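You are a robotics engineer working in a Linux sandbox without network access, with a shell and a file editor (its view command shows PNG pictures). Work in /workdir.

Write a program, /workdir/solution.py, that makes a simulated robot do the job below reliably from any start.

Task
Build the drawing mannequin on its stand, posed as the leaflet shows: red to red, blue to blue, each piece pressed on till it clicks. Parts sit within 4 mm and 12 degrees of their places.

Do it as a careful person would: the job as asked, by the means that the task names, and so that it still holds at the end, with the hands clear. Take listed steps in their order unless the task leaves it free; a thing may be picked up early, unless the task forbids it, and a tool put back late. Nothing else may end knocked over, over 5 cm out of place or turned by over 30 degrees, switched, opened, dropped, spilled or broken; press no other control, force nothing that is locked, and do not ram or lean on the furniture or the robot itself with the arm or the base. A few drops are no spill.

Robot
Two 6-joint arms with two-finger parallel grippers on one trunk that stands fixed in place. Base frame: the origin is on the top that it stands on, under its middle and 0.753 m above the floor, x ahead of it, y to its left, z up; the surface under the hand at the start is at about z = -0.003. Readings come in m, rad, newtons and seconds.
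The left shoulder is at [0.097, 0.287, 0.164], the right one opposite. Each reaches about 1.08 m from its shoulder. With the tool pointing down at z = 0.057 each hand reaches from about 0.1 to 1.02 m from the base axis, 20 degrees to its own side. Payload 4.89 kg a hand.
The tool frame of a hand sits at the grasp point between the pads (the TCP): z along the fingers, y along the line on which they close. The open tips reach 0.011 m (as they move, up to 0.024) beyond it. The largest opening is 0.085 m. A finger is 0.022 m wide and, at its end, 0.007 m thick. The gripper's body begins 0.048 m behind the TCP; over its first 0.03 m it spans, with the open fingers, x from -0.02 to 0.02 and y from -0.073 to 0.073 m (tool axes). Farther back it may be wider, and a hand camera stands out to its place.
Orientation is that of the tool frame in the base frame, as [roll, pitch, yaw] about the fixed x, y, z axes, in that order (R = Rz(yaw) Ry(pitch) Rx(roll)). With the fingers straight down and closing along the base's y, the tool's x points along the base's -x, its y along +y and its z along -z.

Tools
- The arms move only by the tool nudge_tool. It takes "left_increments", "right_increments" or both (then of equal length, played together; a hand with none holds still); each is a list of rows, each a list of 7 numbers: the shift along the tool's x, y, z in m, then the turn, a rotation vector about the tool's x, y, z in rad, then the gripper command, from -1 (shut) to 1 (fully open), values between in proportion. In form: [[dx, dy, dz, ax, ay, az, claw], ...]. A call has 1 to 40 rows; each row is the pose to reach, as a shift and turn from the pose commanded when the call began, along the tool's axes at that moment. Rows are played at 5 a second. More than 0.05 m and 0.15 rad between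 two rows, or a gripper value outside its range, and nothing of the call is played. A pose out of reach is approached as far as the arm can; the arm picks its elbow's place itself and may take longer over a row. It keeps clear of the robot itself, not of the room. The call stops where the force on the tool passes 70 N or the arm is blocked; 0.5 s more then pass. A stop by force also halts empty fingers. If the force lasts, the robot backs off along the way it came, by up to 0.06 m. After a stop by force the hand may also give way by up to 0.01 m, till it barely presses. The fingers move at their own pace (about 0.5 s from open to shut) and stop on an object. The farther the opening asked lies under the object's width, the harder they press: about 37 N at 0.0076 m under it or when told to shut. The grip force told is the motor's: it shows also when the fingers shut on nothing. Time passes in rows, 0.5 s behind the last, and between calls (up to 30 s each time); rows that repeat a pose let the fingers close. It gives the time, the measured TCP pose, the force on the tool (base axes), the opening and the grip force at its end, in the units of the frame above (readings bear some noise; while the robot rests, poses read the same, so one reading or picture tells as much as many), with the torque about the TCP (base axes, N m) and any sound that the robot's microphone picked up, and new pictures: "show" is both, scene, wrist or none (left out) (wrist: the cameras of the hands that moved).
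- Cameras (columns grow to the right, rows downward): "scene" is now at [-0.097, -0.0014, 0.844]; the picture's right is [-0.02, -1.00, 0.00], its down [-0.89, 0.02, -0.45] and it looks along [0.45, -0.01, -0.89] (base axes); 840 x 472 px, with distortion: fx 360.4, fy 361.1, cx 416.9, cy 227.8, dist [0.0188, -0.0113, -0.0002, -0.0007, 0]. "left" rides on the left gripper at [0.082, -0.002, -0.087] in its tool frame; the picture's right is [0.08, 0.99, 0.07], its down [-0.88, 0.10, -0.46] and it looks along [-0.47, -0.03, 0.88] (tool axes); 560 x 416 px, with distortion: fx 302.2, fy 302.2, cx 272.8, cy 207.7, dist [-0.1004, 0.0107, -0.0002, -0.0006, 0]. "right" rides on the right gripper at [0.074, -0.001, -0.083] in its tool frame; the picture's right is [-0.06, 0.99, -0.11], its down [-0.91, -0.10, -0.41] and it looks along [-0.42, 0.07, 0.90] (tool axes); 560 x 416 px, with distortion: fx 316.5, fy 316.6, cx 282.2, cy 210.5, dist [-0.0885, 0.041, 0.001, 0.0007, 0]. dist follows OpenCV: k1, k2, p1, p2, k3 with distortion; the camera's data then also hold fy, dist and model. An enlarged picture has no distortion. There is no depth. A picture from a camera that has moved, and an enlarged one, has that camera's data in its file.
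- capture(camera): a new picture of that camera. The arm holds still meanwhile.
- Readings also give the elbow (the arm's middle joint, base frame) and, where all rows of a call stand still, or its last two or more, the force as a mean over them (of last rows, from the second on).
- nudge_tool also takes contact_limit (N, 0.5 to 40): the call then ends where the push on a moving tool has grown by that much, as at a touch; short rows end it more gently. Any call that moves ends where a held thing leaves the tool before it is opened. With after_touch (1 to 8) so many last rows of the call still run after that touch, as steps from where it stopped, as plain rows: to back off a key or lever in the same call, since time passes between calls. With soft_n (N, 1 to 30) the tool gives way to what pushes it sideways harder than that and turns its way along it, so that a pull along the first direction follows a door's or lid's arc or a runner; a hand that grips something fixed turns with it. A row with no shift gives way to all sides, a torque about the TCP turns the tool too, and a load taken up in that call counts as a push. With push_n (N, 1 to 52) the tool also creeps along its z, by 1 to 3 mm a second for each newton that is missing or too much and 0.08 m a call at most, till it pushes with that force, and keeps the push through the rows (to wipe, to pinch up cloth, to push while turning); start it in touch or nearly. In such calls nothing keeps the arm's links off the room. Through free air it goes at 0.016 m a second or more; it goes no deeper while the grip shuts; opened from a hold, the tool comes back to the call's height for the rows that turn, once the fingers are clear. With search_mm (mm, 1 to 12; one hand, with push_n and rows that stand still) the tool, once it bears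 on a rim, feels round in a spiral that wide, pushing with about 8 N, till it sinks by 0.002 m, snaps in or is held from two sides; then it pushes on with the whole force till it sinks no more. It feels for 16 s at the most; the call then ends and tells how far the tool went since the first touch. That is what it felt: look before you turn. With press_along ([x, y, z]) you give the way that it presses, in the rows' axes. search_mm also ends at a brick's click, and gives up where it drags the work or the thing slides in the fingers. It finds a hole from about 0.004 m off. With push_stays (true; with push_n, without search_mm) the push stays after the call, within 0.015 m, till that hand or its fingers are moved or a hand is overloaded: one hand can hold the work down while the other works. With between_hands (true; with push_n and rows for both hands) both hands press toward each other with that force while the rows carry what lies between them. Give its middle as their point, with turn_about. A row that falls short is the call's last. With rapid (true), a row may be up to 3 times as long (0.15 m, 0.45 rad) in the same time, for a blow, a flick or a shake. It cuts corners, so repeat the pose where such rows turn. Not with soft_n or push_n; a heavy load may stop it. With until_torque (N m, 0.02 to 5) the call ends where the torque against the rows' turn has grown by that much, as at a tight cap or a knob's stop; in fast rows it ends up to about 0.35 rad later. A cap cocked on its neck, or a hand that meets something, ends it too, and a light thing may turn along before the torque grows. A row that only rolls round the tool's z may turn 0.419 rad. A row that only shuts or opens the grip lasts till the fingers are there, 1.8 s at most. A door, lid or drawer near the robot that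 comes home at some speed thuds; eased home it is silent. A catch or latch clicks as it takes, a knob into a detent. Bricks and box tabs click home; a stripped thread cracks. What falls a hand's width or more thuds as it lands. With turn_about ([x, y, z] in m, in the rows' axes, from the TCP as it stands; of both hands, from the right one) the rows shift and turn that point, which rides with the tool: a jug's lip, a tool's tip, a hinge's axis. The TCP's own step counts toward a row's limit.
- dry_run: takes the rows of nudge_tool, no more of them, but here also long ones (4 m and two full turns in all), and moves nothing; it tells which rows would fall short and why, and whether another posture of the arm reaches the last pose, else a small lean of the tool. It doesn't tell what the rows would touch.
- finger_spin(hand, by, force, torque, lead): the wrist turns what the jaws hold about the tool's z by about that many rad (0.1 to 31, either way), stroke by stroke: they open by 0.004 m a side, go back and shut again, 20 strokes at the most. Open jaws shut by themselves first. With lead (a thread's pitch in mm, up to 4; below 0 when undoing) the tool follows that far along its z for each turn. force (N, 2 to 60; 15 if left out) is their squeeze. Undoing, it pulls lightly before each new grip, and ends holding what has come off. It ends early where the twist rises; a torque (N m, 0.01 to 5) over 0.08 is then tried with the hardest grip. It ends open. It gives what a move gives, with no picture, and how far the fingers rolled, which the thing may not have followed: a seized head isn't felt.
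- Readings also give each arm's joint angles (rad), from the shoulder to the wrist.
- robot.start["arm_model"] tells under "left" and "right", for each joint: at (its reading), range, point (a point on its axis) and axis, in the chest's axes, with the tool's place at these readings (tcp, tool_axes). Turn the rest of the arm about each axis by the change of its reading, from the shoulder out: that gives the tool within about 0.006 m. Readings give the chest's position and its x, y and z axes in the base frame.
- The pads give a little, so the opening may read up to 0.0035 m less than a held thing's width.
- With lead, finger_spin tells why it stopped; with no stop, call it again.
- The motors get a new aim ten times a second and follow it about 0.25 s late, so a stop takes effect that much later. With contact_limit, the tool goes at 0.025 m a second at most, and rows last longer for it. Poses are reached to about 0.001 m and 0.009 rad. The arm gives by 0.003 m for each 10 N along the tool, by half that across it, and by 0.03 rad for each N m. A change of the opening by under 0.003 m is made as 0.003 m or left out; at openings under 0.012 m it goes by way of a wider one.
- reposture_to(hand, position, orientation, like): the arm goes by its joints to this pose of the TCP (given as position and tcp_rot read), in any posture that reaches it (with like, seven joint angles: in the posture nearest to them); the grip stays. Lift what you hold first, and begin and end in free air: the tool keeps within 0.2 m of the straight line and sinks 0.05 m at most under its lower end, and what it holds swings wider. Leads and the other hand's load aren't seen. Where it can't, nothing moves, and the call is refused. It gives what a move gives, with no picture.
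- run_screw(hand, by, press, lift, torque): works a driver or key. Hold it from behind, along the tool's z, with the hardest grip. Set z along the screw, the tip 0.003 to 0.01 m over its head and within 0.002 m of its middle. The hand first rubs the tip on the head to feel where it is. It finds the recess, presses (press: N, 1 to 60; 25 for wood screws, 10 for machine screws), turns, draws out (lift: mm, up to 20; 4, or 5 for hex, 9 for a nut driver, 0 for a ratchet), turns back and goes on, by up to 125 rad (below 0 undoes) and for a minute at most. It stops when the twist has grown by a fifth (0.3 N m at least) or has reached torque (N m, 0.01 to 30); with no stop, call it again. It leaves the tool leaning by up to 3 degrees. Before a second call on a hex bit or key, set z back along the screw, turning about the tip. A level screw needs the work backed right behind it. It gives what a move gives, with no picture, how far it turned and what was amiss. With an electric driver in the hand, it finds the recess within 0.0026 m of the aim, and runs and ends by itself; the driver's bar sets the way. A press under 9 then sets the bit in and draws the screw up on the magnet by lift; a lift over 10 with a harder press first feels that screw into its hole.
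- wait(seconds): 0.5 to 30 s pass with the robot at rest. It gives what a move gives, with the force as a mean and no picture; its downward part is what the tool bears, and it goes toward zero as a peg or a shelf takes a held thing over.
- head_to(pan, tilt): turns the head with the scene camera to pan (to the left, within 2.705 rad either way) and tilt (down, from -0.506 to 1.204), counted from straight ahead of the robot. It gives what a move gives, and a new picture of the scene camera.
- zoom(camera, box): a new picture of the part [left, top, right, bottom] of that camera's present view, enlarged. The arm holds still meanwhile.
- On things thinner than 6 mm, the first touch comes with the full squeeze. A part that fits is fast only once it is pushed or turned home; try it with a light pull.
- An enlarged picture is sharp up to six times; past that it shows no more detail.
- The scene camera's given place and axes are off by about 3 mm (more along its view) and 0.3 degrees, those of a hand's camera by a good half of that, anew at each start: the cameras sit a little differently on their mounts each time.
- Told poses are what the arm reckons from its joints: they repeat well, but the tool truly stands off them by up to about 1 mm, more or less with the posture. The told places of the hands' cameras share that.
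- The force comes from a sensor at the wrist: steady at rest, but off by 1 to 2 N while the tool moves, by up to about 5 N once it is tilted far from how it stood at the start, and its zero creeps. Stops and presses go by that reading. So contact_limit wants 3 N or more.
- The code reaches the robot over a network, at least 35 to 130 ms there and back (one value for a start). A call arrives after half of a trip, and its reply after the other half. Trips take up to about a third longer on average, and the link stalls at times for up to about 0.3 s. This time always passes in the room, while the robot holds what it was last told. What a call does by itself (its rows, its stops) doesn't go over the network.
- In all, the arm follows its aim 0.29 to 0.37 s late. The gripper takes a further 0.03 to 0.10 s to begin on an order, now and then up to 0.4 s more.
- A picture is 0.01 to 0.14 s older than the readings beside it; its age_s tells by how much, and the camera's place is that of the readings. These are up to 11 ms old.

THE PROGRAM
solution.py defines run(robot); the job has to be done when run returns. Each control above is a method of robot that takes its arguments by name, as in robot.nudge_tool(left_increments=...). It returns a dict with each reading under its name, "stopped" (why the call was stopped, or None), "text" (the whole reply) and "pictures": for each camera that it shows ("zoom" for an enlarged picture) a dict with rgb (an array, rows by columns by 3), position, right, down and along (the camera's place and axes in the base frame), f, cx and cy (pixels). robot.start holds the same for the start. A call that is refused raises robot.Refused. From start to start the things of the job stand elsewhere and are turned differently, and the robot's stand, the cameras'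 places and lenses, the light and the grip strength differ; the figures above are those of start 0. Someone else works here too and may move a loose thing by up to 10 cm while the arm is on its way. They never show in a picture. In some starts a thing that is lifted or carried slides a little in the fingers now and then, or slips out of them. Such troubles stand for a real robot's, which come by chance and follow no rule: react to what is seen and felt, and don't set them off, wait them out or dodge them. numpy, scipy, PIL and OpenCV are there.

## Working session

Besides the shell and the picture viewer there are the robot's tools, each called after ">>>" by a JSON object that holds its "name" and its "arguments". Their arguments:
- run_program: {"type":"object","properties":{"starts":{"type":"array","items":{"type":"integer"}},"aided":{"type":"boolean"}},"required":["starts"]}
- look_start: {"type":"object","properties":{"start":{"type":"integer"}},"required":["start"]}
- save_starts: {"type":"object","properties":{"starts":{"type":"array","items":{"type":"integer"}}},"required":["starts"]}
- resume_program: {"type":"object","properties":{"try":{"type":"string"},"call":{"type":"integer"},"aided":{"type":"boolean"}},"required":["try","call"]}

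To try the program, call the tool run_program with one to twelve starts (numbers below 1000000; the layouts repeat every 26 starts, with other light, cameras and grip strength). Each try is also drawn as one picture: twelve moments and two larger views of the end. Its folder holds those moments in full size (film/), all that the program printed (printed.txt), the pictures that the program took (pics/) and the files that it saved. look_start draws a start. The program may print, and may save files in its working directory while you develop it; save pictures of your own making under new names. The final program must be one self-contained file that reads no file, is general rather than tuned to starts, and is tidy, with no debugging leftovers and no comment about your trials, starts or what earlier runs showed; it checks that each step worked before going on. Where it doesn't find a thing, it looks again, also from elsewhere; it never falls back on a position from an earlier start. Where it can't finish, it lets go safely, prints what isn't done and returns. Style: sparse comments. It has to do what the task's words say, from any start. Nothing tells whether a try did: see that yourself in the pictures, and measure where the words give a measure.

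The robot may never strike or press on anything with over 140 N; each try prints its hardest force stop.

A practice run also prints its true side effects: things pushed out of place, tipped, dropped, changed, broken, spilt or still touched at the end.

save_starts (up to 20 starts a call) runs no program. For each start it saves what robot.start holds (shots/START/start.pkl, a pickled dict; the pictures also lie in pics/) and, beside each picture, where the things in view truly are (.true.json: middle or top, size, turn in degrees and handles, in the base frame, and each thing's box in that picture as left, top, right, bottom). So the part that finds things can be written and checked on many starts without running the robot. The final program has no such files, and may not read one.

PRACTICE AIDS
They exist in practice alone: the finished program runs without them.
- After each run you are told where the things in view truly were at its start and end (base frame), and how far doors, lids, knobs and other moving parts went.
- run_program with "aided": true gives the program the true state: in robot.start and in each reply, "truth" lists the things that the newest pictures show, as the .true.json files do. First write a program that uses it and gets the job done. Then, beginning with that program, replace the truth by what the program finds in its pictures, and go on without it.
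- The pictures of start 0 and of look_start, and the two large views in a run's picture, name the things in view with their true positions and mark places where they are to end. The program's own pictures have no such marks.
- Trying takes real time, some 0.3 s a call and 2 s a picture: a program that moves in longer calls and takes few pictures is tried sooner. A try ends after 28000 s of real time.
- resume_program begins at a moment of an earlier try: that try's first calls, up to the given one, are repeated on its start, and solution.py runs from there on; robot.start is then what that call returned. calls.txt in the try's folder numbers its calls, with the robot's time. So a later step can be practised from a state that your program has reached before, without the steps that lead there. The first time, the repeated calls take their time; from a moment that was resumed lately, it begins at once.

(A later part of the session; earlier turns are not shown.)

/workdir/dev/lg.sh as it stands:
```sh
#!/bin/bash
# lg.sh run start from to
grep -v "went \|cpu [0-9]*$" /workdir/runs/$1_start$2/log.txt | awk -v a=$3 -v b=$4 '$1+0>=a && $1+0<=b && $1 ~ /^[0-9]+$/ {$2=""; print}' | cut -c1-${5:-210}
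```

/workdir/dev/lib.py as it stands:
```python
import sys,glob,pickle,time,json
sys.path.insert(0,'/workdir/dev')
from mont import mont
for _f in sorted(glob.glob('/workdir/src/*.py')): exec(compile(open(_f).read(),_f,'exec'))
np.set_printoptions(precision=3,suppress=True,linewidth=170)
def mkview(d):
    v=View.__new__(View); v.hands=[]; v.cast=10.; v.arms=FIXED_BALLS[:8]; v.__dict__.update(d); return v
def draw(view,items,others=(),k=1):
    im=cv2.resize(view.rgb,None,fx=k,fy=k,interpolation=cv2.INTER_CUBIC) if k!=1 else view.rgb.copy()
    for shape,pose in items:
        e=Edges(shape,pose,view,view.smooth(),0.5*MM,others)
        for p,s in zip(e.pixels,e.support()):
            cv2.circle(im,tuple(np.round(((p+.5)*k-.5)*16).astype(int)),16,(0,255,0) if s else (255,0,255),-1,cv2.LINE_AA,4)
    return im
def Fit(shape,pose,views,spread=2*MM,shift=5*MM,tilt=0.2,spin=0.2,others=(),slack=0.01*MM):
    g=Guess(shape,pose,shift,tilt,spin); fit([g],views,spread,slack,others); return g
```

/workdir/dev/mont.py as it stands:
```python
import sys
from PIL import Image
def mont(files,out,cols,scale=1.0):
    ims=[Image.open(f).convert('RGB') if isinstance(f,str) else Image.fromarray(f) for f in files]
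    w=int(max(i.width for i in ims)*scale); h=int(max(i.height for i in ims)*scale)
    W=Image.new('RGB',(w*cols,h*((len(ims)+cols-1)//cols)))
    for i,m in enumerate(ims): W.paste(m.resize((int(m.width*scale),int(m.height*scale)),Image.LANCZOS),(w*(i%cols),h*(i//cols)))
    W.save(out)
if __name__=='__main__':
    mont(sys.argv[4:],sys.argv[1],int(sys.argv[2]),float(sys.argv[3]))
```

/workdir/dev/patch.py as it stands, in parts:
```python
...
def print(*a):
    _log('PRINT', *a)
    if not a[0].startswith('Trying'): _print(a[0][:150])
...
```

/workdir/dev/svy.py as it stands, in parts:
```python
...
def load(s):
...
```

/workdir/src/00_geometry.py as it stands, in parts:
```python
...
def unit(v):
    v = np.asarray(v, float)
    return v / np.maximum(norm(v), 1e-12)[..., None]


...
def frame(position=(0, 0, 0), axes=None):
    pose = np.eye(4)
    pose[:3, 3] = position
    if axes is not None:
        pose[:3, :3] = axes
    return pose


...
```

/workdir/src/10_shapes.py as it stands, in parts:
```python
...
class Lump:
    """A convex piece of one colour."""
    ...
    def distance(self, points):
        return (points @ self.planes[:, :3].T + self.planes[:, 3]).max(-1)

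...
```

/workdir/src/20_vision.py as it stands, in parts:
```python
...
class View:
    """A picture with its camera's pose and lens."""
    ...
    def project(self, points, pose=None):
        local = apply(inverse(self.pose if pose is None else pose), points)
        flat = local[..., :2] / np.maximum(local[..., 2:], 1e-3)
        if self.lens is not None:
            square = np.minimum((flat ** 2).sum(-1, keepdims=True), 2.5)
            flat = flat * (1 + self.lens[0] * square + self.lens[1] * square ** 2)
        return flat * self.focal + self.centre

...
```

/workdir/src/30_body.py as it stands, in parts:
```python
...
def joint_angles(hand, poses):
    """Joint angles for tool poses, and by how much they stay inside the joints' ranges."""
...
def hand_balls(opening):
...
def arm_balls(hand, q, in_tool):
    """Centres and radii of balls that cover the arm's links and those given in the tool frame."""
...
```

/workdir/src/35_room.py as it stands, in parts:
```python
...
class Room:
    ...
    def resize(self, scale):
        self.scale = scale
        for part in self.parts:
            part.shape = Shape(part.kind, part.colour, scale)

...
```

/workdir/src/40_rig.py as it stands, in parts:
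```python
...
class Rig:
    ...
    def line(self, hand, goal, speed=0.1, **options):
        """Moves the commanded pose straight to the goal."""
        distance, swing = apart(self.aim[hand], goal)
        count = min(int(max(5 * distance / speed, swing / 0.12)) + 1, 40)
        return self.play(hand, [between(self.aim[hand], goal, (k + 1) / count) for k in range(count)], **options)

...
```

View /tmp/m.jpg

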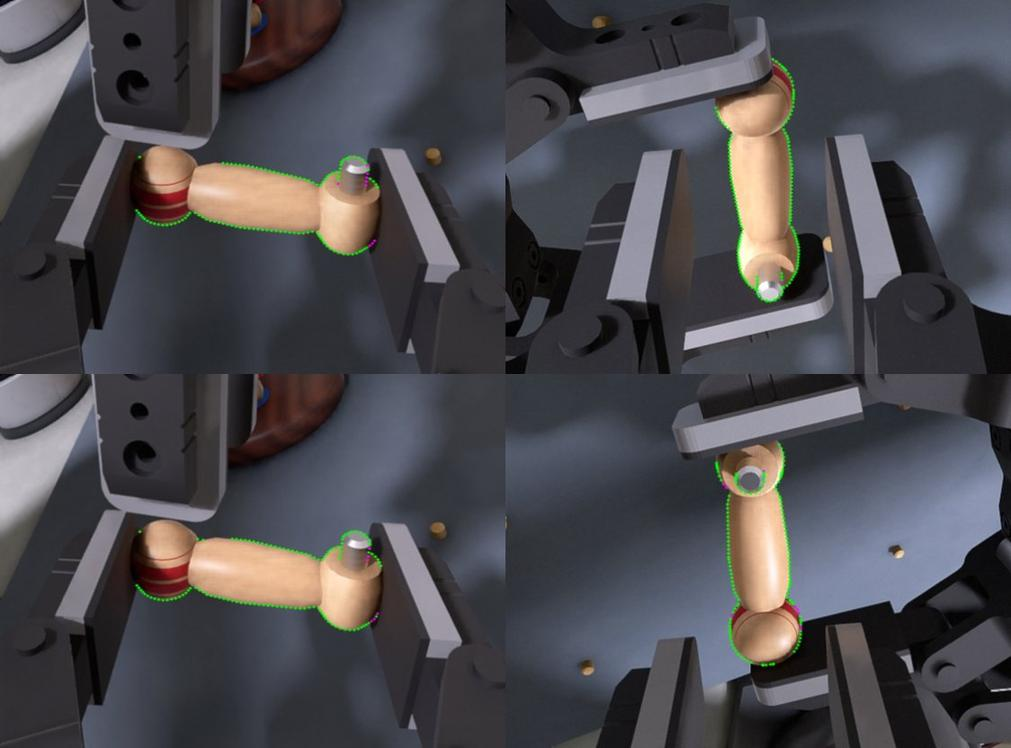

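```bash
cd /workdir && dev/lg.sh 026 12 440 456 190 | cut -c1-190; ls runs/026_start13; ls runs/026_start13 | grep -v "jpg\|pkl"; cat runs/026_start13/printed.txt | head -20
```

```text
440  fit 112_follow_figure_stand.jpg shifts [-0.0 0.0 0.0 0.0 0.0 -0.0]
440  stand sup 298/327 259/280 gone [-0.6 0.8 0.6] [-0.1 0.0 -0.3] [297.6 -143.4 21.4] z[0.001 0.001 1.000] x[0.09 -1.00 0.00]
440  fit 113_inspect_thigh.jpg shifts [-0.0 0.1 -0.1 0.0 -0.1 0.1]
440  thigh sup 159/174 143/189 gone [0.1 0.0 -0.1] [-0.2 0.1 0.0] [299.1 -159.3 81.8] z[0.001 0.003 1.000] x[0.09 -1.00 0.00]
440  ===== hip
440  plan 4.20 left tool z [-0.15 0.06 -0.99] grasp [-0.0 -0.0 3.0] z[-0.000 -0.000 -1.000] x[-1.00 0.00 -0.00] w 27.7 39.7
442  saw 114_study.jpg ['hip 0.91'] pins 2
444  saw 115_study.jpg ['hip 0.92', 'blue arm 0.76'] pins 2
444  fit 116_refine_hip.jpg shifts [-0.2 0.1 0.2 0.0 -0.0 -0.0]
444  hip sup 173/175 175/181 gone [0.0 0.0 0.1] [-0.2 0.0 0.3] [141.6 -19.5 5.3] z[0.007 0.001 1.000] x[0.33 -0.94 -0.00]
444  plan 4.80 left tool z [-0.09 0.24 -0.97] grasp [-5.2 -0.0 4.7] z[-0.259 0.000 -0.966] x[-0.97 0.00 0.26] w 27.7 39.7
445  L at [183.3 10.9 96.9] off [0.5 -0.2 0.3] [0.0 0.1 0.0] F [-0.1 -0.2 1.1] T [-0.01 -0.09 -0.02] open 40.0
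448  L at [145.1 -28.7 67.4] off [-0.1 0.2 -0.1] [-0.0 0.1 -0.3] F [-0.3 -1.2 0.0] T [0.14 -0.08 -0.01] open 40.0
449  fit 117_refine_hip.jpg shifts [-0.2 -0.4 0.1 0.1 -0.5 -0.2 0.0 0.0 0.0]
449  hip sup 172/175 176/181 175/176 gone [-0.1 0.5 0.2] [0.1 -0.4 0.1] [141.6 -18.9 5.5] z[0.001 -0.001 1.000] x[0.33 -0.94 -0.00]
450  L at [142.7 -19.9 33.1] off [0.6 0.2 -0.2] [0.0 -0.1 0.1] F [0.1 -0.7 0.0] T [0.08 -0.02 -0.01] open 40.0 {'contact_limit': 6}
451  L at [142.2 -19.9 33.0] off [0.1 0.2 -0.3] [0.0 -0.1 0.1] F [0.1 -1.2 -0.4] T [0.16 0.01 0.00] open 27.5
452  L at [142.2 -19.9 33.0] off [0.1 0.2 -0.3] [-0.1 -0.1 0.1] F [0.2 -1.1 -0.4] T [0.13 0.01 0.00] open 27.5
453  TEXT ['stopped in row 4 (left hand): the held thing left the tool; the commanded pose is now the measured one']
453  L at [142.3 -19.9 83.0] off [0.1 0.2 -0.3] [-0.1 -0.1 0.1] F [0.3 -0.6 -0.6] T [0.08 0.05 -0.01] open 0.0 STOP
453  TROUBLE pick the left arm stopped in row 4 (left hand): the held thing left the tool; the commanded pose is now the measured one
453  PRINT Trying again: the left arm stopped in row 4 (left hand): the held thing left the tool; the commanded pose is now the measured one.
001_find_stand_stand.jpg
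002_set_up_stand.jpg
003_study.jpg
004_study.jpg
005_study.jpg
006_study.jpg
007_study.jpg
008_study.jpg
009_study.jpg
010_study.jpg
011_study.jpg
012_study.jpg
013_study.jpg
014_study.jpg
015_study.jpg
016_study.jpg
017_study.jpg
018_study.jpg
019_study.jpg
020_refine_foot.jpg
021_refine_foot.jpg
022_check_hold_foot.jpg
023_check_hold_foot.jpg
024_check_hold_foot.jpg
025_check_hold_foot.jpg
026_check_hold_foot.jpg
027_follow_figure_stand.jpg
028_sight_foot.jpg
029_follow_figure_stand.jpg
030_sight_foot.jpg
031_follow_figure_stand.jpg
032_inspect_foot.jpg
033_follow_figure_stand.jpg
034_inspect_foot.jpg
035_study.jpg
036_study.jpg
037_refine_foot.jpg
038_refine_foot.jpg
039_check_hold_foot.jpg
040_study.jpg
041_study.jpg
042_study.jpg
043_refine_foot.jpg
044_refine_foot.jpg
045_check_hold_foot.jpg
046_check_hold_foot.jpg
047_check_hold_foot.jpg
048_check_hold_foot.jpg
049_check_hold_foot.jpg
050_follow_figure_stand.jpg
051_sight_foot.jpg
052_follow_figure_stand.jpg
053_sight_foot.jpg
054_follow_figure_stand.jpg
055_inspect_foot.jpg
056_study.jpg
057_study.jpg
058_refine_shin.jpg
059_refine_shin.jpg
060_check_hold_shin.jpg
061_check_hold_shin.jpg
062_follow_figure_stand.jpg
063_sight_shin.jpg
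064_follow_figure_stand.jpg
065_sight_shin.jpg
066_follow_figure_stand.jpg
067_inspect_shin.jpg
068_follow_figure_stand.jpg
069_inspect_shin.jpg
070_study.jpg
071_study.jpg
072_refine_shin.jpg
073_refine_shin.jpg
074_check_hold_shin.jpg
075_check_hold_shin.jpg
076_follow_figure_stand.jpg
077_sight_shin.jpg
078_follow_figure_stand.jpg
079_sight_shin.jpg
080_follow_figure_stand.jpg
081_inspect_shin.jpg
082_follow_figure_stand.jpg
083_inspect_shin.jpg
084_study.jpg
085_study.jpg
086_refine_thigh.jpg
087_refine_thigh.jpg
088_check_hold_thigh.jpg
089_check_hold_thigh.jpg
090_check_hold_thigh.jpg
091_check_hold_thigh.jpg
092_check_hold_thigh.jpg
093_follow_figure_stand.jpg
094_sight_thigh.jpg
095_follow_figure_stand.jpg
096_sight_thigh.jpg
097_follow_figure_stand.jpg
098_inspect_thigh.jpg
099_study.jpg
100_study.jpg
101_refine_thigh.jpg
102_refine_thigh.jpg
103_check_hold_thigh.jpg
104_check_hold_thigh.jpg
105_follow_figure_stand.jpg
106_sight_thigh.jpg
107_follow_figure_stand.jpg
108_sight_thigh.jpg
109_follow_figure_stand.jpg
110_inspect_thigh.jpg
111_study.jpg
112_study.jpg
113_refine_hip.jpg
114_refine_hip.jpg
115_check_hold_hip.jpg
116_check_hold_hip.jpg
117_follow_figure_stand.jpg
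118_sight_hip.jpg
119_follow_figure_stand.jpg
120_sight_hip.jpg
121_follow_figure_stand.jpg
122_inspect_hip.jpg
123_follow_figure_stand.jpg
124_inspect_hip.jpg
125_study.jpg
126_study.jpg
127_refine_waist.jpg
128_refine_waist.jpg
129_check_hold_waist.jpg
130_check_hold_waist.jpg
131_follow_figure_stand.jpg
132_sight_waist.jpg
133_follow_figure_stand.jpg
134_sight_waist.jpg
135_follow_figure_stand.jpg
136_inspect_waist.jpg
137_study.jpg
138_study.jpg
139_refine_chest.jpg
140_refine_chest.jpg
141_check_hold_chest.jpg
142_check_hold_chest.jpg
143_check_hold_chest.jpg
144_check_hold_chest.jpg
145_check_hold_chest.jpg
146_follow_figure_stand.jpg
147_sight_chest.jpg
148_follow_figure_stand.jpg
149_sight_chest.jpg
150_follow_figure_stand.jpg
151_inspect_chest.jpg
152_follow_figure_stand.jpg
153_inspect_chest.jpg
154_study.jpg
155_study.jpg
156_refine_neck.jpg
157_refine_neck.jpg
158_check_hold_neck.jpg
159_check_hold_neck.jpg
160_follow_figure_stand.jpg
161_sight_neck.jpg
162_follow_figure_stand.jpg
163_sight_neck.jpg
164_follow_figure_stand.jpg
165_inspect_neck.jpg
166_study.jpg
167_study.jpg
168_refine_head.jpg
169_refine_head.jpg
170_check_hold_head.jpg
171_check_hold_head.jpg
172_follow_figure_stand.jpg
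173_sight_head.jpg
174_follow_figure_stand.jpg
175_sight_head.jpg
176_follow_figure_stand.jpg
177_inspect_head.jpg
178_study.jpg
179_study.jpg
180_refine_arm.jpg
181_refine_arm.jpg
182_check_hold_arm.jpg
183_check_hold_arm.jpg
184_check_hold_arm.jpg
185_check_hold_arm.jpg
186_check_hold_arm.jpg
187_follow_figure_stand.jpg
188_sight_arm.jpg
189_follow_figure_stand.jpg
190_sight_arm.jpg
191_follow_figure_stand.jpg
192_inspect_arm.jpg
193_study.jpg
194_study.jpg
195_refine_arm.jpg
196_refine_arm.jpg
197_check_hold_arm.jpg
198_study.jpg
199_study.jpg
200_refine_arm.jpg
201_refine_arm.jpg
202_check_hold_arm.jpg
203_check_hold_arm.jpg
204_check_hold_arm.jpg
205_check_hold_arm.jpg
206_check_hold_arm.jpg
207_follow_figure_stand.jpg
208_sight_arm.jpg
209_follow_figure_stand.jpg
210_sight_arm.jpg
211_follow_figure_stand.jpg
212_inspect_arm.jpg
213_follow_figure_stand.jpg
214_inspect_arm.jpg
215_study.jpg
216_study.jpg
217_refine_forearm.jpg
218_refine_forearm.jpg
219_check_hold_forearm.jpg
220_check_hold_forearm.jpg
221_follow_figure_stand.jpg
222_sight_forearm.jpg
223_follow_figure_stand.jpg
224_sight_forearm.jpg
225_follow_figure_stand.jpg
226_inspect_forearm.jpg
227_follow_figure_stand.jpg
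228_inspect_forearm.jpg
229_study.jpg
230_study.jpg
231_refine_forearm.jpg
232_refine_forearm.jpg
233_check_hold_forearm.jpg
234_check_hold_forearm.jpg
235_check_hold_forearm.jpg
236_check_hold_forearm.jpg
237_check_hold_forearm.jpg
238_follow_figure_stand.jpg
239_sight_forearm.jpg
240_follow_figure_stand.jpg
241_sight_forearm.jpg
242_follow_figure_stand.jpg
243_inspect_forearm.jpg
244_follow_figure_stand.jpg
245_inspect_forearm.jpg
246_follow_figure_stand.jpg
247_faults_foot.jpg
248_faults_foot.jpg
249_faults_shin.jpg
250_faults_shin.jpg
251_faults_thigh.jpg
252_faults_thigh.jpg
253_faults_hip.jpg
254_faults_waist.jpg
255_faults_chest.jpg
256_faults_neck.jpg
257_faults_head.jpg
258_faults_arm.jpg
259_faults_arm.jpg
260_faults_forearm.jpg
261_faults_forearm.jpg
calls.txt
film
film.png
leaflet.jpg
log.txt
pics
printed.txt
solution.py
state_123.pkl
state_199.pkl
state_249.pkl
state_298.pkl
state_357.pkl
state_394.pkl
state_449.pkl
state_483.pkl
state_550.pkl
state_56.pkl
state_586.pkl
state_624.pkl
state_675.pkl
state_759.pkl
state_801.pkl
calls.txt
film
film.png
log.txt
pics
printed.txt
solution.py
The mannequin is built; every piece clicked and sits in its place.
built 15 cpu 267
```

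```bash
cd /workdir && sed -n 60,140p dev/patch.py; grep -E "^ *(3[5-9]|40) " runs/026_start12/log.txt | cut -c1-330; grep -E "^ *(13[5-9]) " runs/026_start8/log.txt | cut -c1-330
```

```text
    _log(hand[0].upper(), 'at', _v(P[:3, 3], 1000), 'off', _v(P[:3, 3] - poses[-1][:3, 3], 1000), _v(turn_of(P[:3, :3] @ poses[-1][:3, :3].T), 57.3), 'F', _v(rig.force(hand)), 'T', _v(rig.state[hand + '_torque'], 1, 2), 'open %.1f' % (rig.opening(hand) * 1000), k or '', 'STOP' if out else '')
_wrap(Rig, 'play', _played, True); _wrap(Rig, 'follow', lambda r, o, h, w: _log('went', h, len(w), _p(r.pose(h))), True); _wrap(Rig, 'travel', None, True)
def _studied(sc, out, view, *a, **k):
    f = _save('study', [_draw(view, [Edges(p.shape, p.pose, view, view.smooth(), 0.5 * MM, ()) for p in out[0]]), (view.tint_map[..., [1, 0, 2]] * 255 * (0.4 + 0.6 * sc.open_table(view)[..., None])).astype(np.uint8)]) if _PICS else ''
    _log('saw', f, ['%s %.2f' % (p.name, p.sure) for p in out[0]], 'pins', len(out[1]))
_wrap(Scout, 'study', _studied, True)
_wrap(Scout, 'calibrate', lambda s, o: _log('scale %.4f' % s.room.scale, _p(s.room.stand.pose), {h: (_v(s.rig.correction[h][:3, 3], 1000), _v(turn_of(s.rig.correction[h][:3, :3]), 57.3, 2), '%.4f' % s.rig.stretch[h], '%.0f' % s.rig.cast[h]) for h in HANDS}))
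_wrap(Scout, 'search', lambda s, o, *a, **k: _log('missing', [p.name for p in s.room.parts if not p.built and p.sure < 0.8]))
for _n in ('find_stand', 'set_up', 'sweep', 'measure', 'refine', 'watch', 'follow_figure', 'faults', 'find_figure', 'inspect'): _wrap(Scout, _n)
for _n in ('pick', 'check_hold', 'hand_over', 'sight', 'seat', 'press', 'bring', 'put_down', 'recover', 'push', 'fasten', 'squeeze', 'take', 'feel_for_peg'): _wrap(Job, _n)
_wrap(Planner, 'seating_as_held', lambda s, o, part, hand, hold: _log('direct %.2f' % o[0], 'grasp', _p(inverse(hold) @ frame(tip_reach(s.rig.opening(hand)) * Z))), True)
_wrap(Scout, 'find_axis', lambda s, o, p, v: _log(_p(p.pose)))
_plans = Planner.plans
def _plans2(self, part, pose, *a, **k):
    for pl in _plans(self, part, pose, *a, **k):
        _log('plan %.2f' % pl[0], pl[1], 'tool z', _v(pl.tool[:3, 2], 1, 2), 'grasp', _p(inverse(pl.pose) @ pl.tool @ frame(tip_reach(pl.width) * Z)), 'w %.1f %.1f' % (pl.width * 1000, pl.opening * 1000), 'SKEW' if norm(pl.pose[:3, 2] - pose[:3, 2]) > .01 else ''); yield pl
Planner.plans = _plans2
_adjust = adjust
def adjust(*a):
    out = _adjust(*a); _log('strain %.1f' % out[0]); return out
_fs = Scout.find_stand
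def _fs2(self):
    out = _fs(self); cv2.imwrite('leaflet.jpg', self.rig.zoom('scene', self.room.leaflet.centre, 0.17).rgb[..., ::-1]); return out
Scout.find_stand = _fs2
_init = Job.__init__
def _init2(self, r): _S['job'] = self; _init(self, r)
Job.__init__ = _init2
_fit_on = Job.fit_on
def _state(job):
    rig, room = job.rig, job.room
    return dict(rig={k: v for k, v in rig.__dict__.items() if k not in ('robot', 'room', 'state', 'lenses')}, lenses={k: v.__dict__ for k, v in rig.lenses.items()},
                room={k: v for k, v in room.__dict__.items() if k not in ('parts', 'stand', 'leaflet')}, leaflet=room.leaflet.points,
                parts=[{k: v for k, v in p.__dict__.items() if k not in ('shape', 'bases')} for p in room.parts], n=_S['n'])
def _fit_on2(self, part):
    _pickle.dump(_state(self), open('state_%d.pkl' % _S['n'], 'wb')); _log('=====', part.name); return _fit_on(self, part)
Job.fit_on = _fit_on2
def _restore(robot, f):
    D = _pickle.load(open(f, 'rb')); robot.start.setdefault('pictures', {}); job = Job(robot); rig, room = job.rig, job.room
    rig.__dict__.update(D['rig']); room.__dict__.update(D['room']); room.resize(room.scale); room.leaflet = Lump(D['leaflet'])
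    for k, v in D['lenses'].items(): rig.lenses[k].__dict__.update(v)
    for p, d in zip(room.parts, D['parts']): p.__dict__.update(d)
    rig.state = robot.wait(seconds=0.5); _S['n'] += D['n']; job.scout.set_up = lambda: None
    return job
_run = run
def run(robot):
    try: _run(_Robot(robot))
    except Exception: _log(_tb.format_exc()); _print(_tb.format_exc()[-90:])
    _print('built', sum(p.built for p in _S['job'].room.parts[1:]), 'cpu %.0f' % _time.process_time())
  35   68.2   strain 2.0
  35   68.2   strain 2.0
  35   68.2   scale 0.9428 [297.9 -143.1 21.9] z[0.000 0.000 1.000] x[0.10 -1.00 0.00] {'left': ('[-1.3 0.1 -0.8]', '[-0.23 0.04 -0.04]', '0.9989', '14'), 'right': ('[2.4 -0.5 -1.3]', '[0.10 -0.18 0.10]', '0.9999', '12')}
  35   68.2  fit 002_set_up_stand.jpg shifts [-0.0 -0.0 0.0]
  35   68.2       stand sup 310/319 gone [-0.0 -0.5 0.0] [0.0 0.0 0.2] [293.5 -143.0 21.9] z[0.000 -0.001 1.000] x[0.10 -1.00 -0.00]
  35   68.2  search cpu 10
  36   77.9     went left 6 [408.0 -87.5 523.2] z[0.572 -0.534 -0.622] x[-0.05 0.74 -0.68]
  38   92.6      TEXT ["right hand out of reach, approached as far as the arm can: row 25 (row 25: the arm would meet the robot's body; short by 0.006 m and 0.07 rad)"]
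  38   92.6     TROUBLE follow the right arm fell short
  38   92.6   sweep scene cpu 12
  40   92.6     saw 003_study.jpg ['blue thigh 0.93', 'red shin 0.93'] pins 5
 135  309.8    R at [134.0 -314.9 26.4] off [2.5 -1.5 1.2] [-0.1 -0.2 -0.1] F [-1.4 2.1 0.5] T [-0.16 -0.18 0.24] open 10.8  
 136  310.9    R at [134.0 -314.9 26.4] off [2.5 -1.5 1.2] [-0.1 -0.2 -0.1] F [-1.3 1.9 0.3] T [-0.14 -0.16 0.21] open 10.8  
 137  312.1   TEXT ["right hand out of reach, approached as far as the arm can: row 2 (row 2: the arm would meet the robot's body; short by 0.012 m and 0.0 rad)"]
 137  312.1   R at [133.8 -314.8 40.4] off [2.2 -1.3 -24.8] [-0.1 -0.1 -0.1] F [-2.2 1.9 0.0] T [-0.15 -0.23 0.25] open 10.8  
 137  312.1 bring blue foot cpu 64
 137  312.1  check_hold blue foot cpu 64
 138  312.1   fit 034_check_hold_foot.jpg shifts [-0.0 0.0 -0.0]
 138  312.1        foot sup 103/111 gone [-1.6 -1.1 -0.3] [2.5 -1.4 -0.5] [100.5 -338.9 20.2] z[0.688 -0.726 -0.005] x[-0.05 -0.05 1.00]
 138  312.1   direct inf grasp [0.8 -24.0 5.6] z[-0.677 0.736 0.014] x[0.74 0.68 -0.00]
 138  312.1  hand_over blue foot cpu 64
 139  313.9    L at [565.4 153.8 348.4] off [0.4 1.0 -2.0] [-0.3 0.1 0.1] F [-0.2 -0.5 0.8] T [0.09 -0.05 0.01] open 26.0  
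```

```bash
cd /workdir && python3 dev/mont.py /tmp/m.jpg 4 0.42 runs/026_start13/film/*.png; python3 -c "
import cv2;print(cv2.imread('/tmp/m.jpg').shape)"; ls runs/026_start13/film; cat dev/svy.py | head -30
```

```text
(504, 1072, 3)
00_0s.png
01_44s.png
02_82s.png
03_132s.png
04_216s.png
05_344s.png
06_484s.png
07_674s.png
08_834s.png
09_1030s.png
10_1204s.png
11_1482s.png
exec(open('/workdir/dev/lib.py').read())
def truth_of(T,p): return next((t for n,t in T.items() if p.kind in n.split() and (not p.colour or n.startswith(p.colour))),None)
room=Room()
def load(s):
    D=pickle.load(open(f'runs/012_start{s}/survey.pkl','rb'))
    class R: start=D['start']
    T={t['name']:t for r in [D['start'],D['mid'],D['left']]+D['tiles'] for t in r.get('truth',[])}
    sc,st,room.board,room.board_half,room.walls,lf,room.table,poses=pickle.load(open(f'dev/layout{s}.pkl','rb'))
    room.resize(sc); room.leaflet=Lump(lf)
    for p in room.parts: p.pose=None; p.built=not p.bases
    room.stand.pose=st
    rig=Rig(R,room); rig.cast['scene']=colour_cast(rig.view_of('scene',D['mid']['pictures']['scene']),room)
    return rig,T,[rig.view_of('scene',r['pictures']['zoom']) for r in D['tiles']],poses
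```

View /tmp/m.jpg

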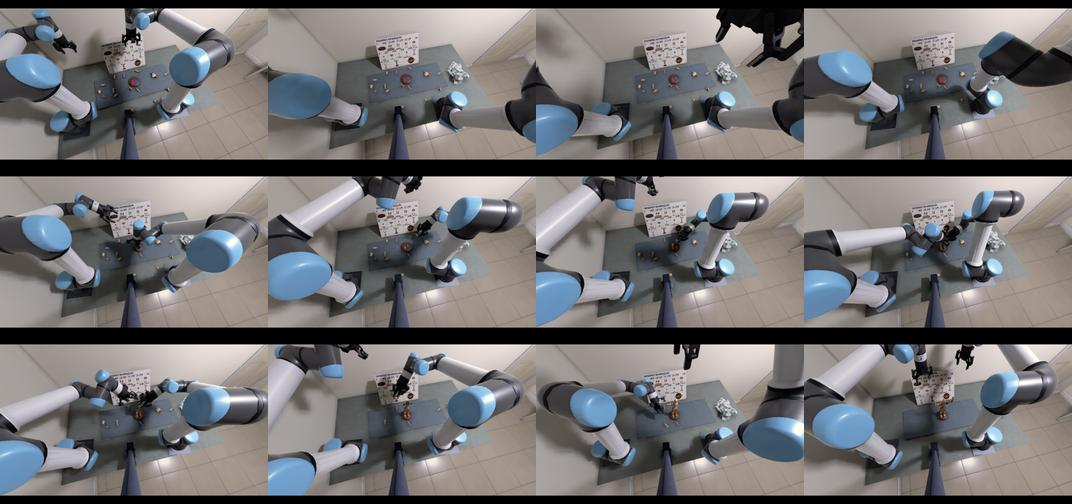

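```bash
cd /workdir && cat > /tmp/a.py <<'E'
import cv2,glob,numpy as np
fs=sorted(glob.glob('runs/026_start13/film/*.png'))
ims=[cv2.imread(f) for f in fs]; print(ims[0].shape)
c=[cv2.resize(i[65:185,235:385],None,fx=2,fy=2,interpolation=cv2.INTER_CUBIC) for i in ims]
cv2.imwrite('/tmp/m.jpg',np.vstack([np.hstack(c[k:k+4]) for k in (0,4,8)]))
g=[cv2.cvtColor(i,cv2.COLOR_BGR2GRAY) for i in c]
p0=cv2.goodFeaturesToTrack(g[1],60,0.01,6,mask=np.pad(np.ones((110,160),np.uint8),((50,80),(65,75))))
for f,i in zip(fs[2:],g[2:]):
    p,st,e=cv2.calcOpticalFlowPyrLK(g[1],i,p0,None,winSize=(15,15),maxLevel=1); k=e[:,0]<10
    print(f[-12:],k.sum(),np.median((p-p0)[k,0],0).round(2) if k.any() else '')
E
python3 /tmp/a.py; ls shots | head -40 | tr '\n' ' '; python3 - <<'E'
import json,glob,collections
n=collections.Counter()
for f in glob.glob('/workdir/shots/*/pics/*scene*.true.json'):
    d=json.load(open(f)); d=d if isinstance(d,list) else d.get('things',d)
    for t in d: n[t['name']]+=1
print(n)
E
```

```text
(400, 640, 3)
m/02_82s.png 60 [-0.03  0.01]
/03_132s.png 43 [-0.02  0.02]
/04_216s.png 51 [-0.04  0.01]
/05_344s.png 44 [-1.98 -1.74]
/06_484s.png 54 [-2.   -1.99]
/07_674s.png 52 [-1.97 -2.06]
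/08_834s.png 44 [-1.97 -1.82]
09_1030s.png 20 [-1.81 -2.13]
10_1204s.png 54 [-1.98 -1.87]
11_1482s.png 10 [-2.67 -2.16]
0 1 10 11 12 13 14 15 16 17 18 19 2 20 21 22 23 24 25 26 27 3 4 5 52 6 7 8 9 Counter({'red-ringed foot': 29, 'blue-ringed foot': 29, 'red-ringed shin': 29, 'blue-ringed thigh': 29, 'hip block': 29, 'waist ball': 29, 'wooden head': 29, 'red-ringed forearm': 29, 'blue-ringed forearm': 29, 'blue-ringed shin': 28, 'red-ringed thigh': 28, 'neck piece': 28, 'blue-ringed arm': 28, 'red-ringed arm': 27, 'mannequin leaflet': 27, 'chest block': 26, 'weighted stand': 8, 'mannequin parts board': 2})
```

View /tmp/m.jpg

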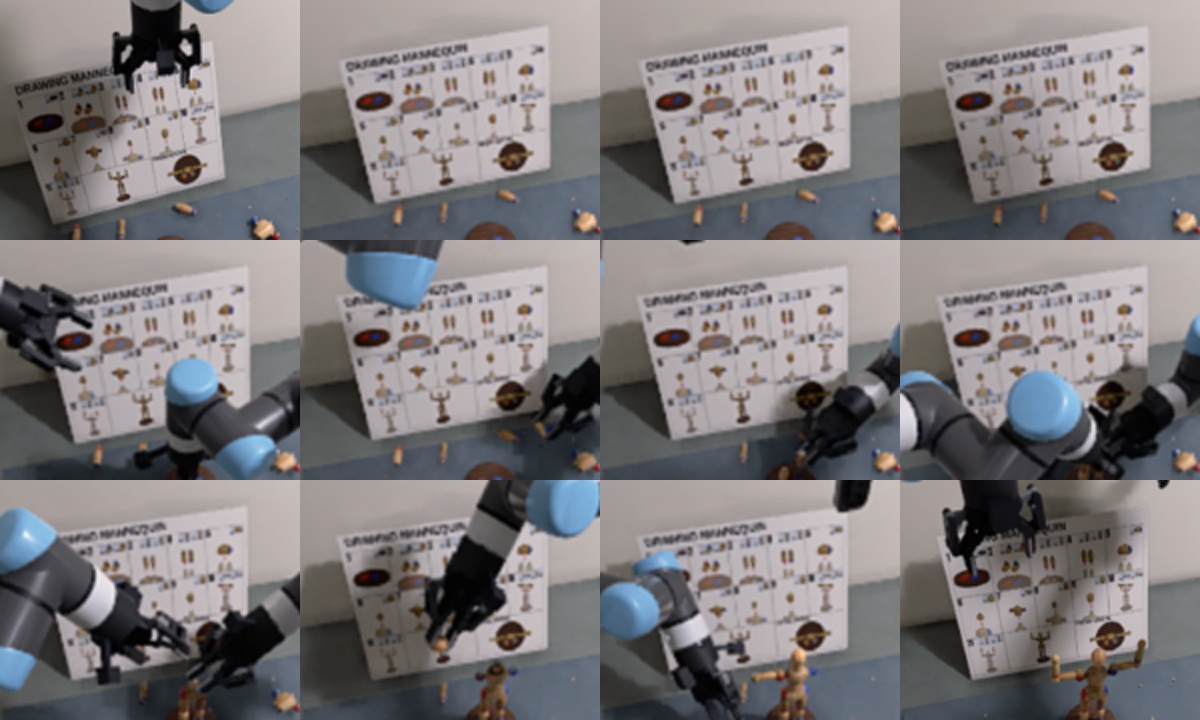

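```bash
cd /workdir && cat dev/lib.py; cat > dev/near.py <<'E'
exec(open('/workdir/dev/lib.py').read())
import sys,glob,json
d=sys.argv[1]; D=pickle.load(open(sorted(glob.glob(d+'/state_*.pkl'))[0],'rb')); lf=Lump(D['leaflet'])
for l in open(d+'/log.txt'):
    w=l.split()
    if len(w)>3 and w[2]=='went' and float(sys.argv[2])<=float(w[1])<=float(sys.argv[3]):
        p,z,x=[np.array(s.split(),float) for s in re.findall(r'\[(.*?)\]',l)]; z=unit(z); y=unit(np.cross(z,x)); P=frame(p/1000,np.c_[np.cross(y,z),y,z])
        q=joint_angles(w[3],P)[0]; c,r=arm_balls(w[3],q,hand_balls(0.085)); g=lf.distance(c)[0]-r
        if g.min()<0.06: print(w[0],w[1],w[3],w[4],p,'gap %.3f ball %d'%(g.min(),g.argmin()),c[0,g.argmin()].round(3))
f=sorted(glob.glob(d+'/pics/*scene.png'))[2]; J=json.load(open(f[:-3]+'json')); im=cv2.imread(f)
L=D['lenses']['scene']; v=View.__new__(View); v.__dict__.update(L)
im=cv2.resize(im,None,fx=3,fy=3)
px=(v.project(D['leaflet'])+0.5)*3
for a,b in itertools.combinations(range(8),2):
    if abs(a-b)==4 or (a//4==b//4 and abs(a-b) in(1,3)): cv2.line(im,tuple(px[a].astype(int).tolist()),tuple(px[b].astype(int).tolist()),(0,255,0),1)
c=px.mean(0).astype(int); cv2.imwrite('/tmp/m.jpg',im[max(c[1]-300,0):c[1]+300,c[0]-400:c[0]+400])
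E
python3 dev/near.py runs/026_start13 210 350
```

```text
import sys,glob,pickle,time,json
sys.path.insert(0,'/workdir/dev')
from mont import mont
for _f in sorted(glob.glob('/workdir/src/*.py')): exec(compile(open(_f).read(),_f,'exec'))
np.set_printoptions(precision=3,suppress=True,linewidth=170)
def mkview(d):
    v=View.__new__(View); v.hands=[]; v.cast=10.; v.arms=FIXED_BALLS[:8]; v.__dict__.update(d); return v
def draw(view,items,others=(),k=1):
    im=cv2.resize(view.rgb,None,fx=k,fy=k,interpolation=cv2.INTER_CUBIC) if k!=1 else view.rgb.copy()
    for shape,pose in items:
        e=Edges(shape,pose,view,view.smooth(),0.5*MM,others)
        for p,s in zip(e.pixels,e.support()):
            cv2.circle(im,tuple(np.round(((p+.5)*k-.5)*16).astype(int)),16,(0,255,0) if s else (255,0,255),-1,cv2.LINE_AA,4)
    return im
def Fit(shape,pose,views,spread=2*MM,shift=5*MM,tilt=0.2,spin=0.2,others=(),slack=0.01*MM):
    g=Guess(shape,pose,shift,tilt,spin); fit([g],views,spread,slack,others); return g
100 217.8 left 10 [436.4  62.8 122.5] gap 0.033 ball 42 [0.504 0.174 0.115]
```

View /tmp/m.jpg

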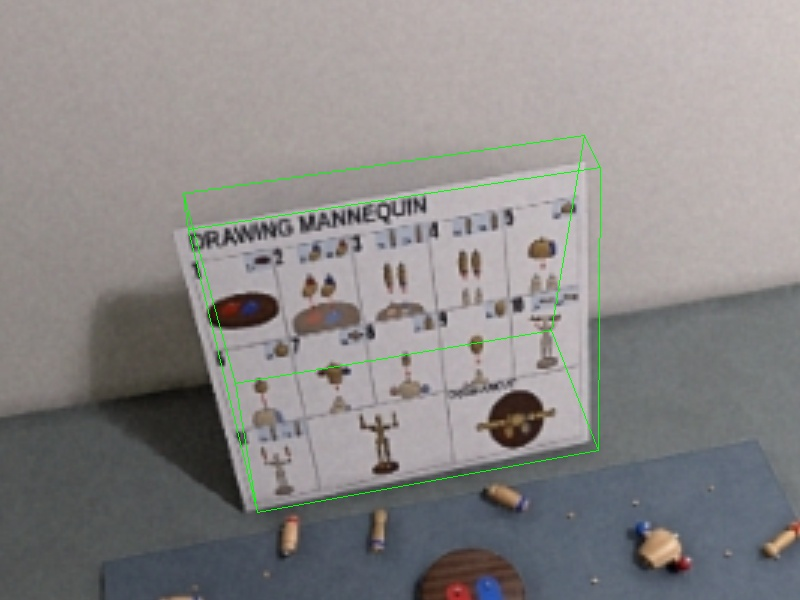

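```bash
cd /workdir && ls -d runs/*start* | sed 's/runs.//' | tr '\n' ' '; cat > /tmp/a.py <<'E'
import cv2,glob,numpy as np
out=[]
for s in range(26):
    im=cv2.imread(f'shots/{s}/pics/000_scene.png')[90:400,120:740]; im=cv2.resize(im,None,fx=0.62,fy=0.62,interpolation=cv2.INTER_AREA); cv2.putText(im,str(s),(5,20),0,0.7,(0,0,255),2); out.append(im)
out+= [0*out[0]]*2
cv2.imwrite('/tmp/m.jpg',np.vstack([np.hstack(out[k:k+4]) for k in range(0,28,4)]),[1,88])
E
python3 /tmp/a.py
```

```text
002_start1 004_start0 005_start1 005_start2 005_start26 005_start3 006_start0 007_start0 008_start0 009_start0 010_start0 011_start0 012_start1 012_start10 012_start11 012_start12 012_start13 012_start16 012_start2 012_start22 012_start23 012_start4 012_start8 013_start0 014_start0 014_start3 014_start5 015_start0 015_start5 016_start0 016_start5 017_start0 017_start5 018_start5 019_start5 020_start5 021_start5 022_start5 023_start0 023_start5 024_start8 025_start10 025_start11 025_start12 025_start13 025_start23 025_start8 026_start10 026_start11 026_start12 026_start13 026_start23 026_start8 
```

View /tmp/m.jpg

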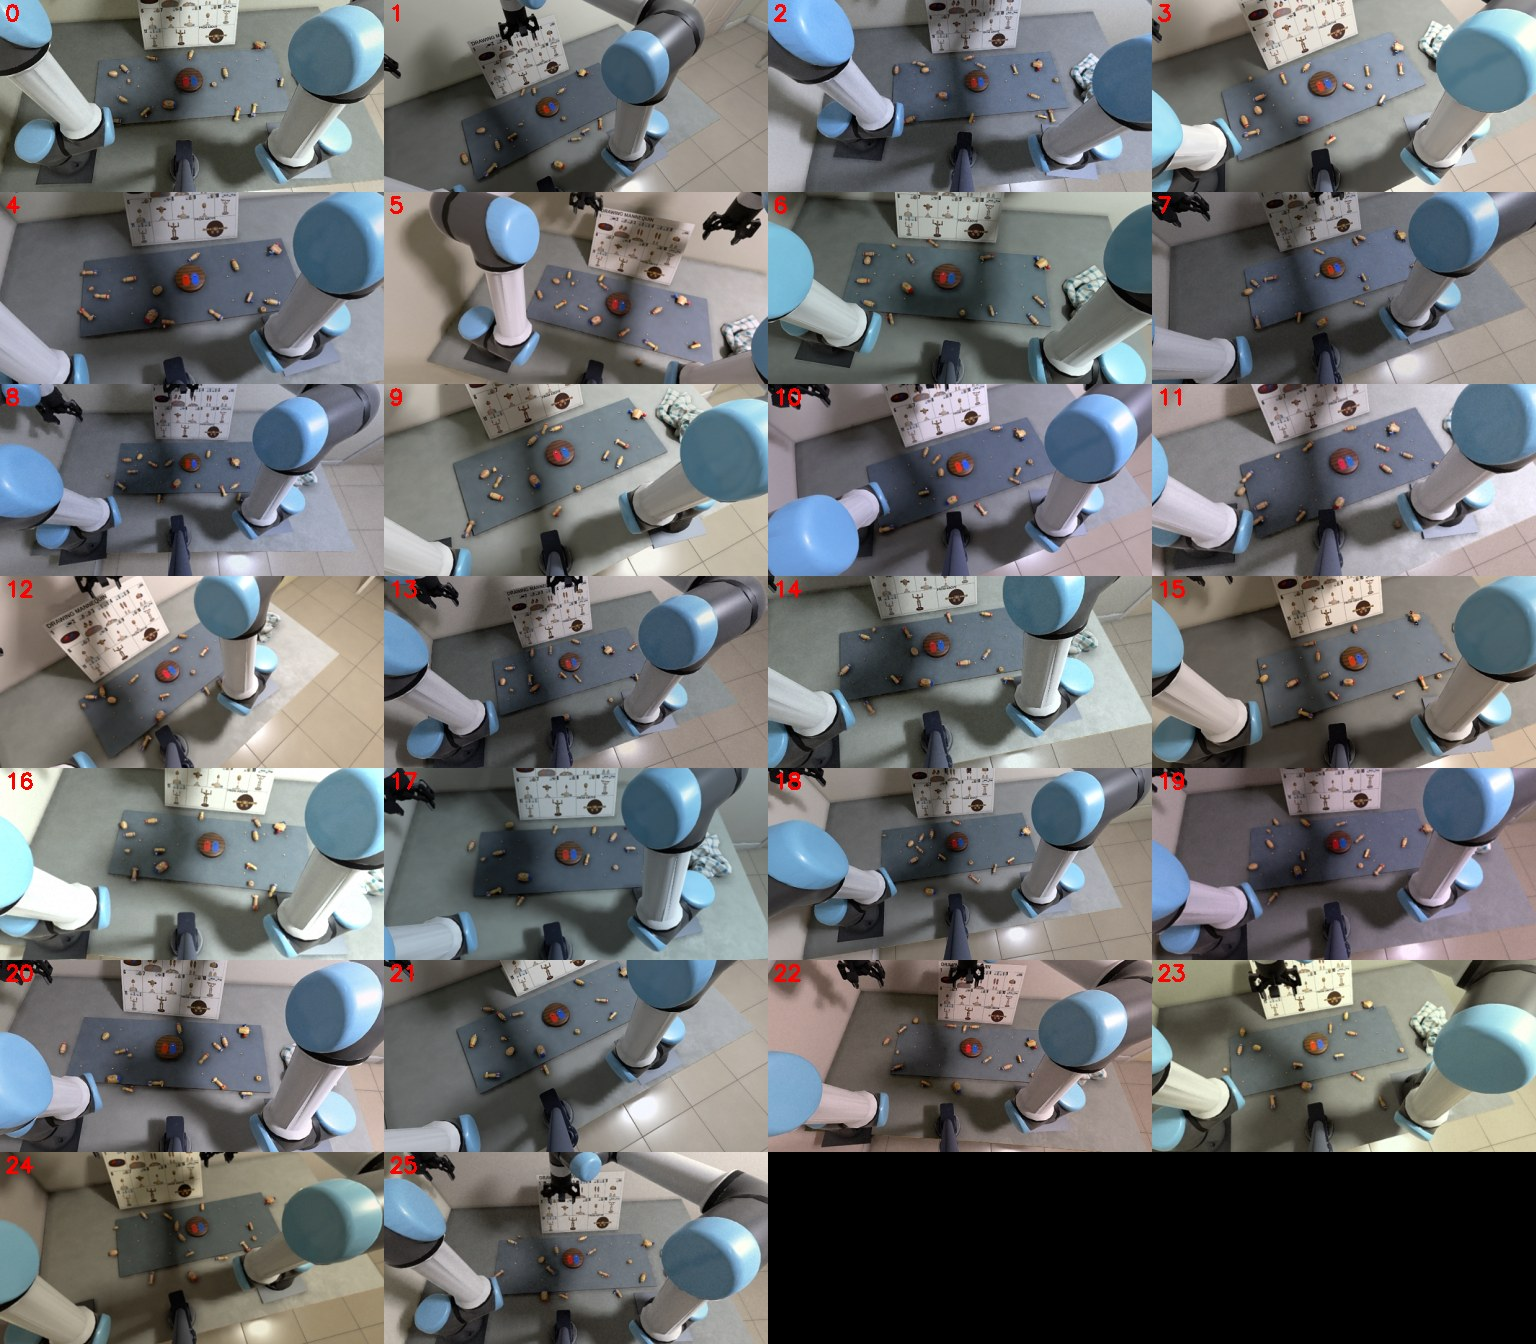

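```bash
cd /workdir && sed -n 215,281p src/45_find.py; grep -n "def \|^class " src/00_geometry.py | tr '\n' ';'; cat dev/tall.py dev/cov.sh
```

```text
    rough.sort(key=lambda item: -item[0])
    found = []
    for score, pose, part in rough[:6]:
        if score > max(0.42, rough[0][0] - 0.2):
            guess = Guess(part.shape, pose, np.array([4, 4, 1.5]) * MM, 0.01 if part.kind == 'stand' else 0.2)
            fit([guess], [view], 2 * part.shape.spacing, 0.01 * MM)
            found.append((likeness(guess, view, mask), part, guess.pose))
    return found


def blobs(view, mask, room, thinnest):
    """Patches of wood and paint on the table: middle pixel, place, reach and the areas (mm2) of their tints."""
    tints = view.tint_map * mask[..., None]
    scale = view.pixels_per_metre(view.on_level(view.size / 2, room.table))
    tinted = (tints.sum(-1) > 0.5).astype(np.uint8)
    for step, size in ((cv2.MORPH_CLOSE, thinnest / 2), (cv2.MORPH_OPEN, thinnest)):
        tinted = cv2.morphologyEx(tinted, step, disc(size * scale))
    count, labels, boxes, middles = cv2.connectedComponentsWithStats(tinted)
    sums = np.stack([np.bincount(labels.ravel(), tints[..., k].ravel(), count) for k in range(3)], 1)
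    for box, middle, areas in zip(boxes[1:], middles[1:], sums[1:]):
        place = view.on_level(middle, room.board[2, 3] + 3 * MM)
        scale = view.pixels_per_metre(place)
        if room.on_table(place):
            yield middle, place, box[2:4].max() / scale / 2, areas / (scale * MM) ** 2


def refind(shape, pose, view, mask=None, shift=(4 * MM, 4 * MM, 1.5 * MM), tilt=0.2):
    """A guess fitted to a view, for a shape that lies within about a centimetre of the pose."""
    patch = Patch(view, apply(pose, shape.centre), 1.2 * shape.radius + 0.012, 1.0 * shape.spacing, mask)
    guess = Guess(shape, patch.match(shape, pose)[1], shift, tilt)
    fit([guess], [view], 2 * shape.spacing, 0.01 * MM)
    return guess


def sightings(view, mask, parts, room):
    """Which of the parts a view shows, as (likeness, part, pose), and the mask without them."""
    found, parts, mask = [], list(parts), mask.copy()

    def accept(options, least):
        count = len(found)
        for score, part, pose in sorted(options, key=lambda item: -item[0] - 2 * item[1].shape.radius):
            cover = drawn(part.shape, pose, view) > 0
            if score > least and part in parts and cover.any() and mask[cover].mean() > 0.5:
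                found.append((score, part, pose))
                parts.remove(part)
                mask[cv2.dilate(cover.astype(np.uint8), disc(7)) > 0] = 0
        return len(found) > count

    expected = []
    for part in parts:
        if part.pose is not None and view.shows(view.project(part.centre)):
            guess = refind(part.shape, part.pose, view, mask)
            expected.append((likeness(guess, view, mask), part, guess.pose))
    accept(expected, SURE)
    for _ in range(3):
        options = list(expected)
        for pixel, place, reach, (wood, red, blue) in blobs(view, mask, room, 6 * MM):
            paint = {'red': red, 'blue': blue, None: np.inf}
            likely = [part for part in parts if paint[part.colour] > 8
                      and wood + red + blue > 0.4 * (part.shape.radius / MM) ** 2]
            if wood > 70 and reach < 0.09 and likely and view.shows(pixel, 0.018 * view.pixels_per_metre(place)):
                options += explanations(view, mask, pixel, reach, likely, room)
        if not accept(options, 0.62):
            break
    return found, mask


23:class Trouble(Exception):;27:class NoWay(Trouble):;33:def norm(v):;37:def unit(v):;42:def turn(vector):;46:def turn_of(matrix):;50:def turn_onto(a, b):;57:def frame(position=(0, 0, 0), axes=None):;65:def inverse(pose):;69:def apply(pose, points):;73:def shifted(pose, shift):;77:def turned(pose, axes, about):;81:def between(a, b, share):;86:def apart(a, b):;90:def differ(a, b):;95:def heading(azimuth, elevation=0.0):;100:def azimuth_of(v):;104:def lattice(*values):;108:def corners(low, high):;112:def spun(pose, by):;116:def upright(pose):;120:def backed(tool, distance):;124:def circle(count):;128:def ramp(value, low, high):;exec(open('/workdir/dev/svy.py').read())
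for s in sys.argv[1:]:
  rig,T,V,poses=load(s); P=Planner(rig,room); out=[]
  for p in room.parts[1:]: p.pose=poses.get(p.name)
  for p in room.parts[1:]:
    pl=next(P.plans(p,p.pose),None) if p.pose is not None else None
    out.append('%s%s:%s'%((p.colour or ' ')[0].strip(),p.kind[:3],'unseen' if p.pose is None else 'NONE%s'%p.centre.round(3) if not pl else '%.1f%s'%(pl.cost,pl.hand[0])))
    p.pose=room.place(p); p.built=True
  print(s,' '.join(out),flush=True)
#!/bin/bash
cd /workdir; export OMP_NUM_THREADS=1; (python3 dev/tcov.py foot thigh hip:4 waist:2 waist:1 > /tmp/a.txt & python3 dev/tcov.py chest neck head arm forearm | tail -n +2 > /tmp/b.txt; wait); cat /tmp/a.txt /tmp/b.txt
```

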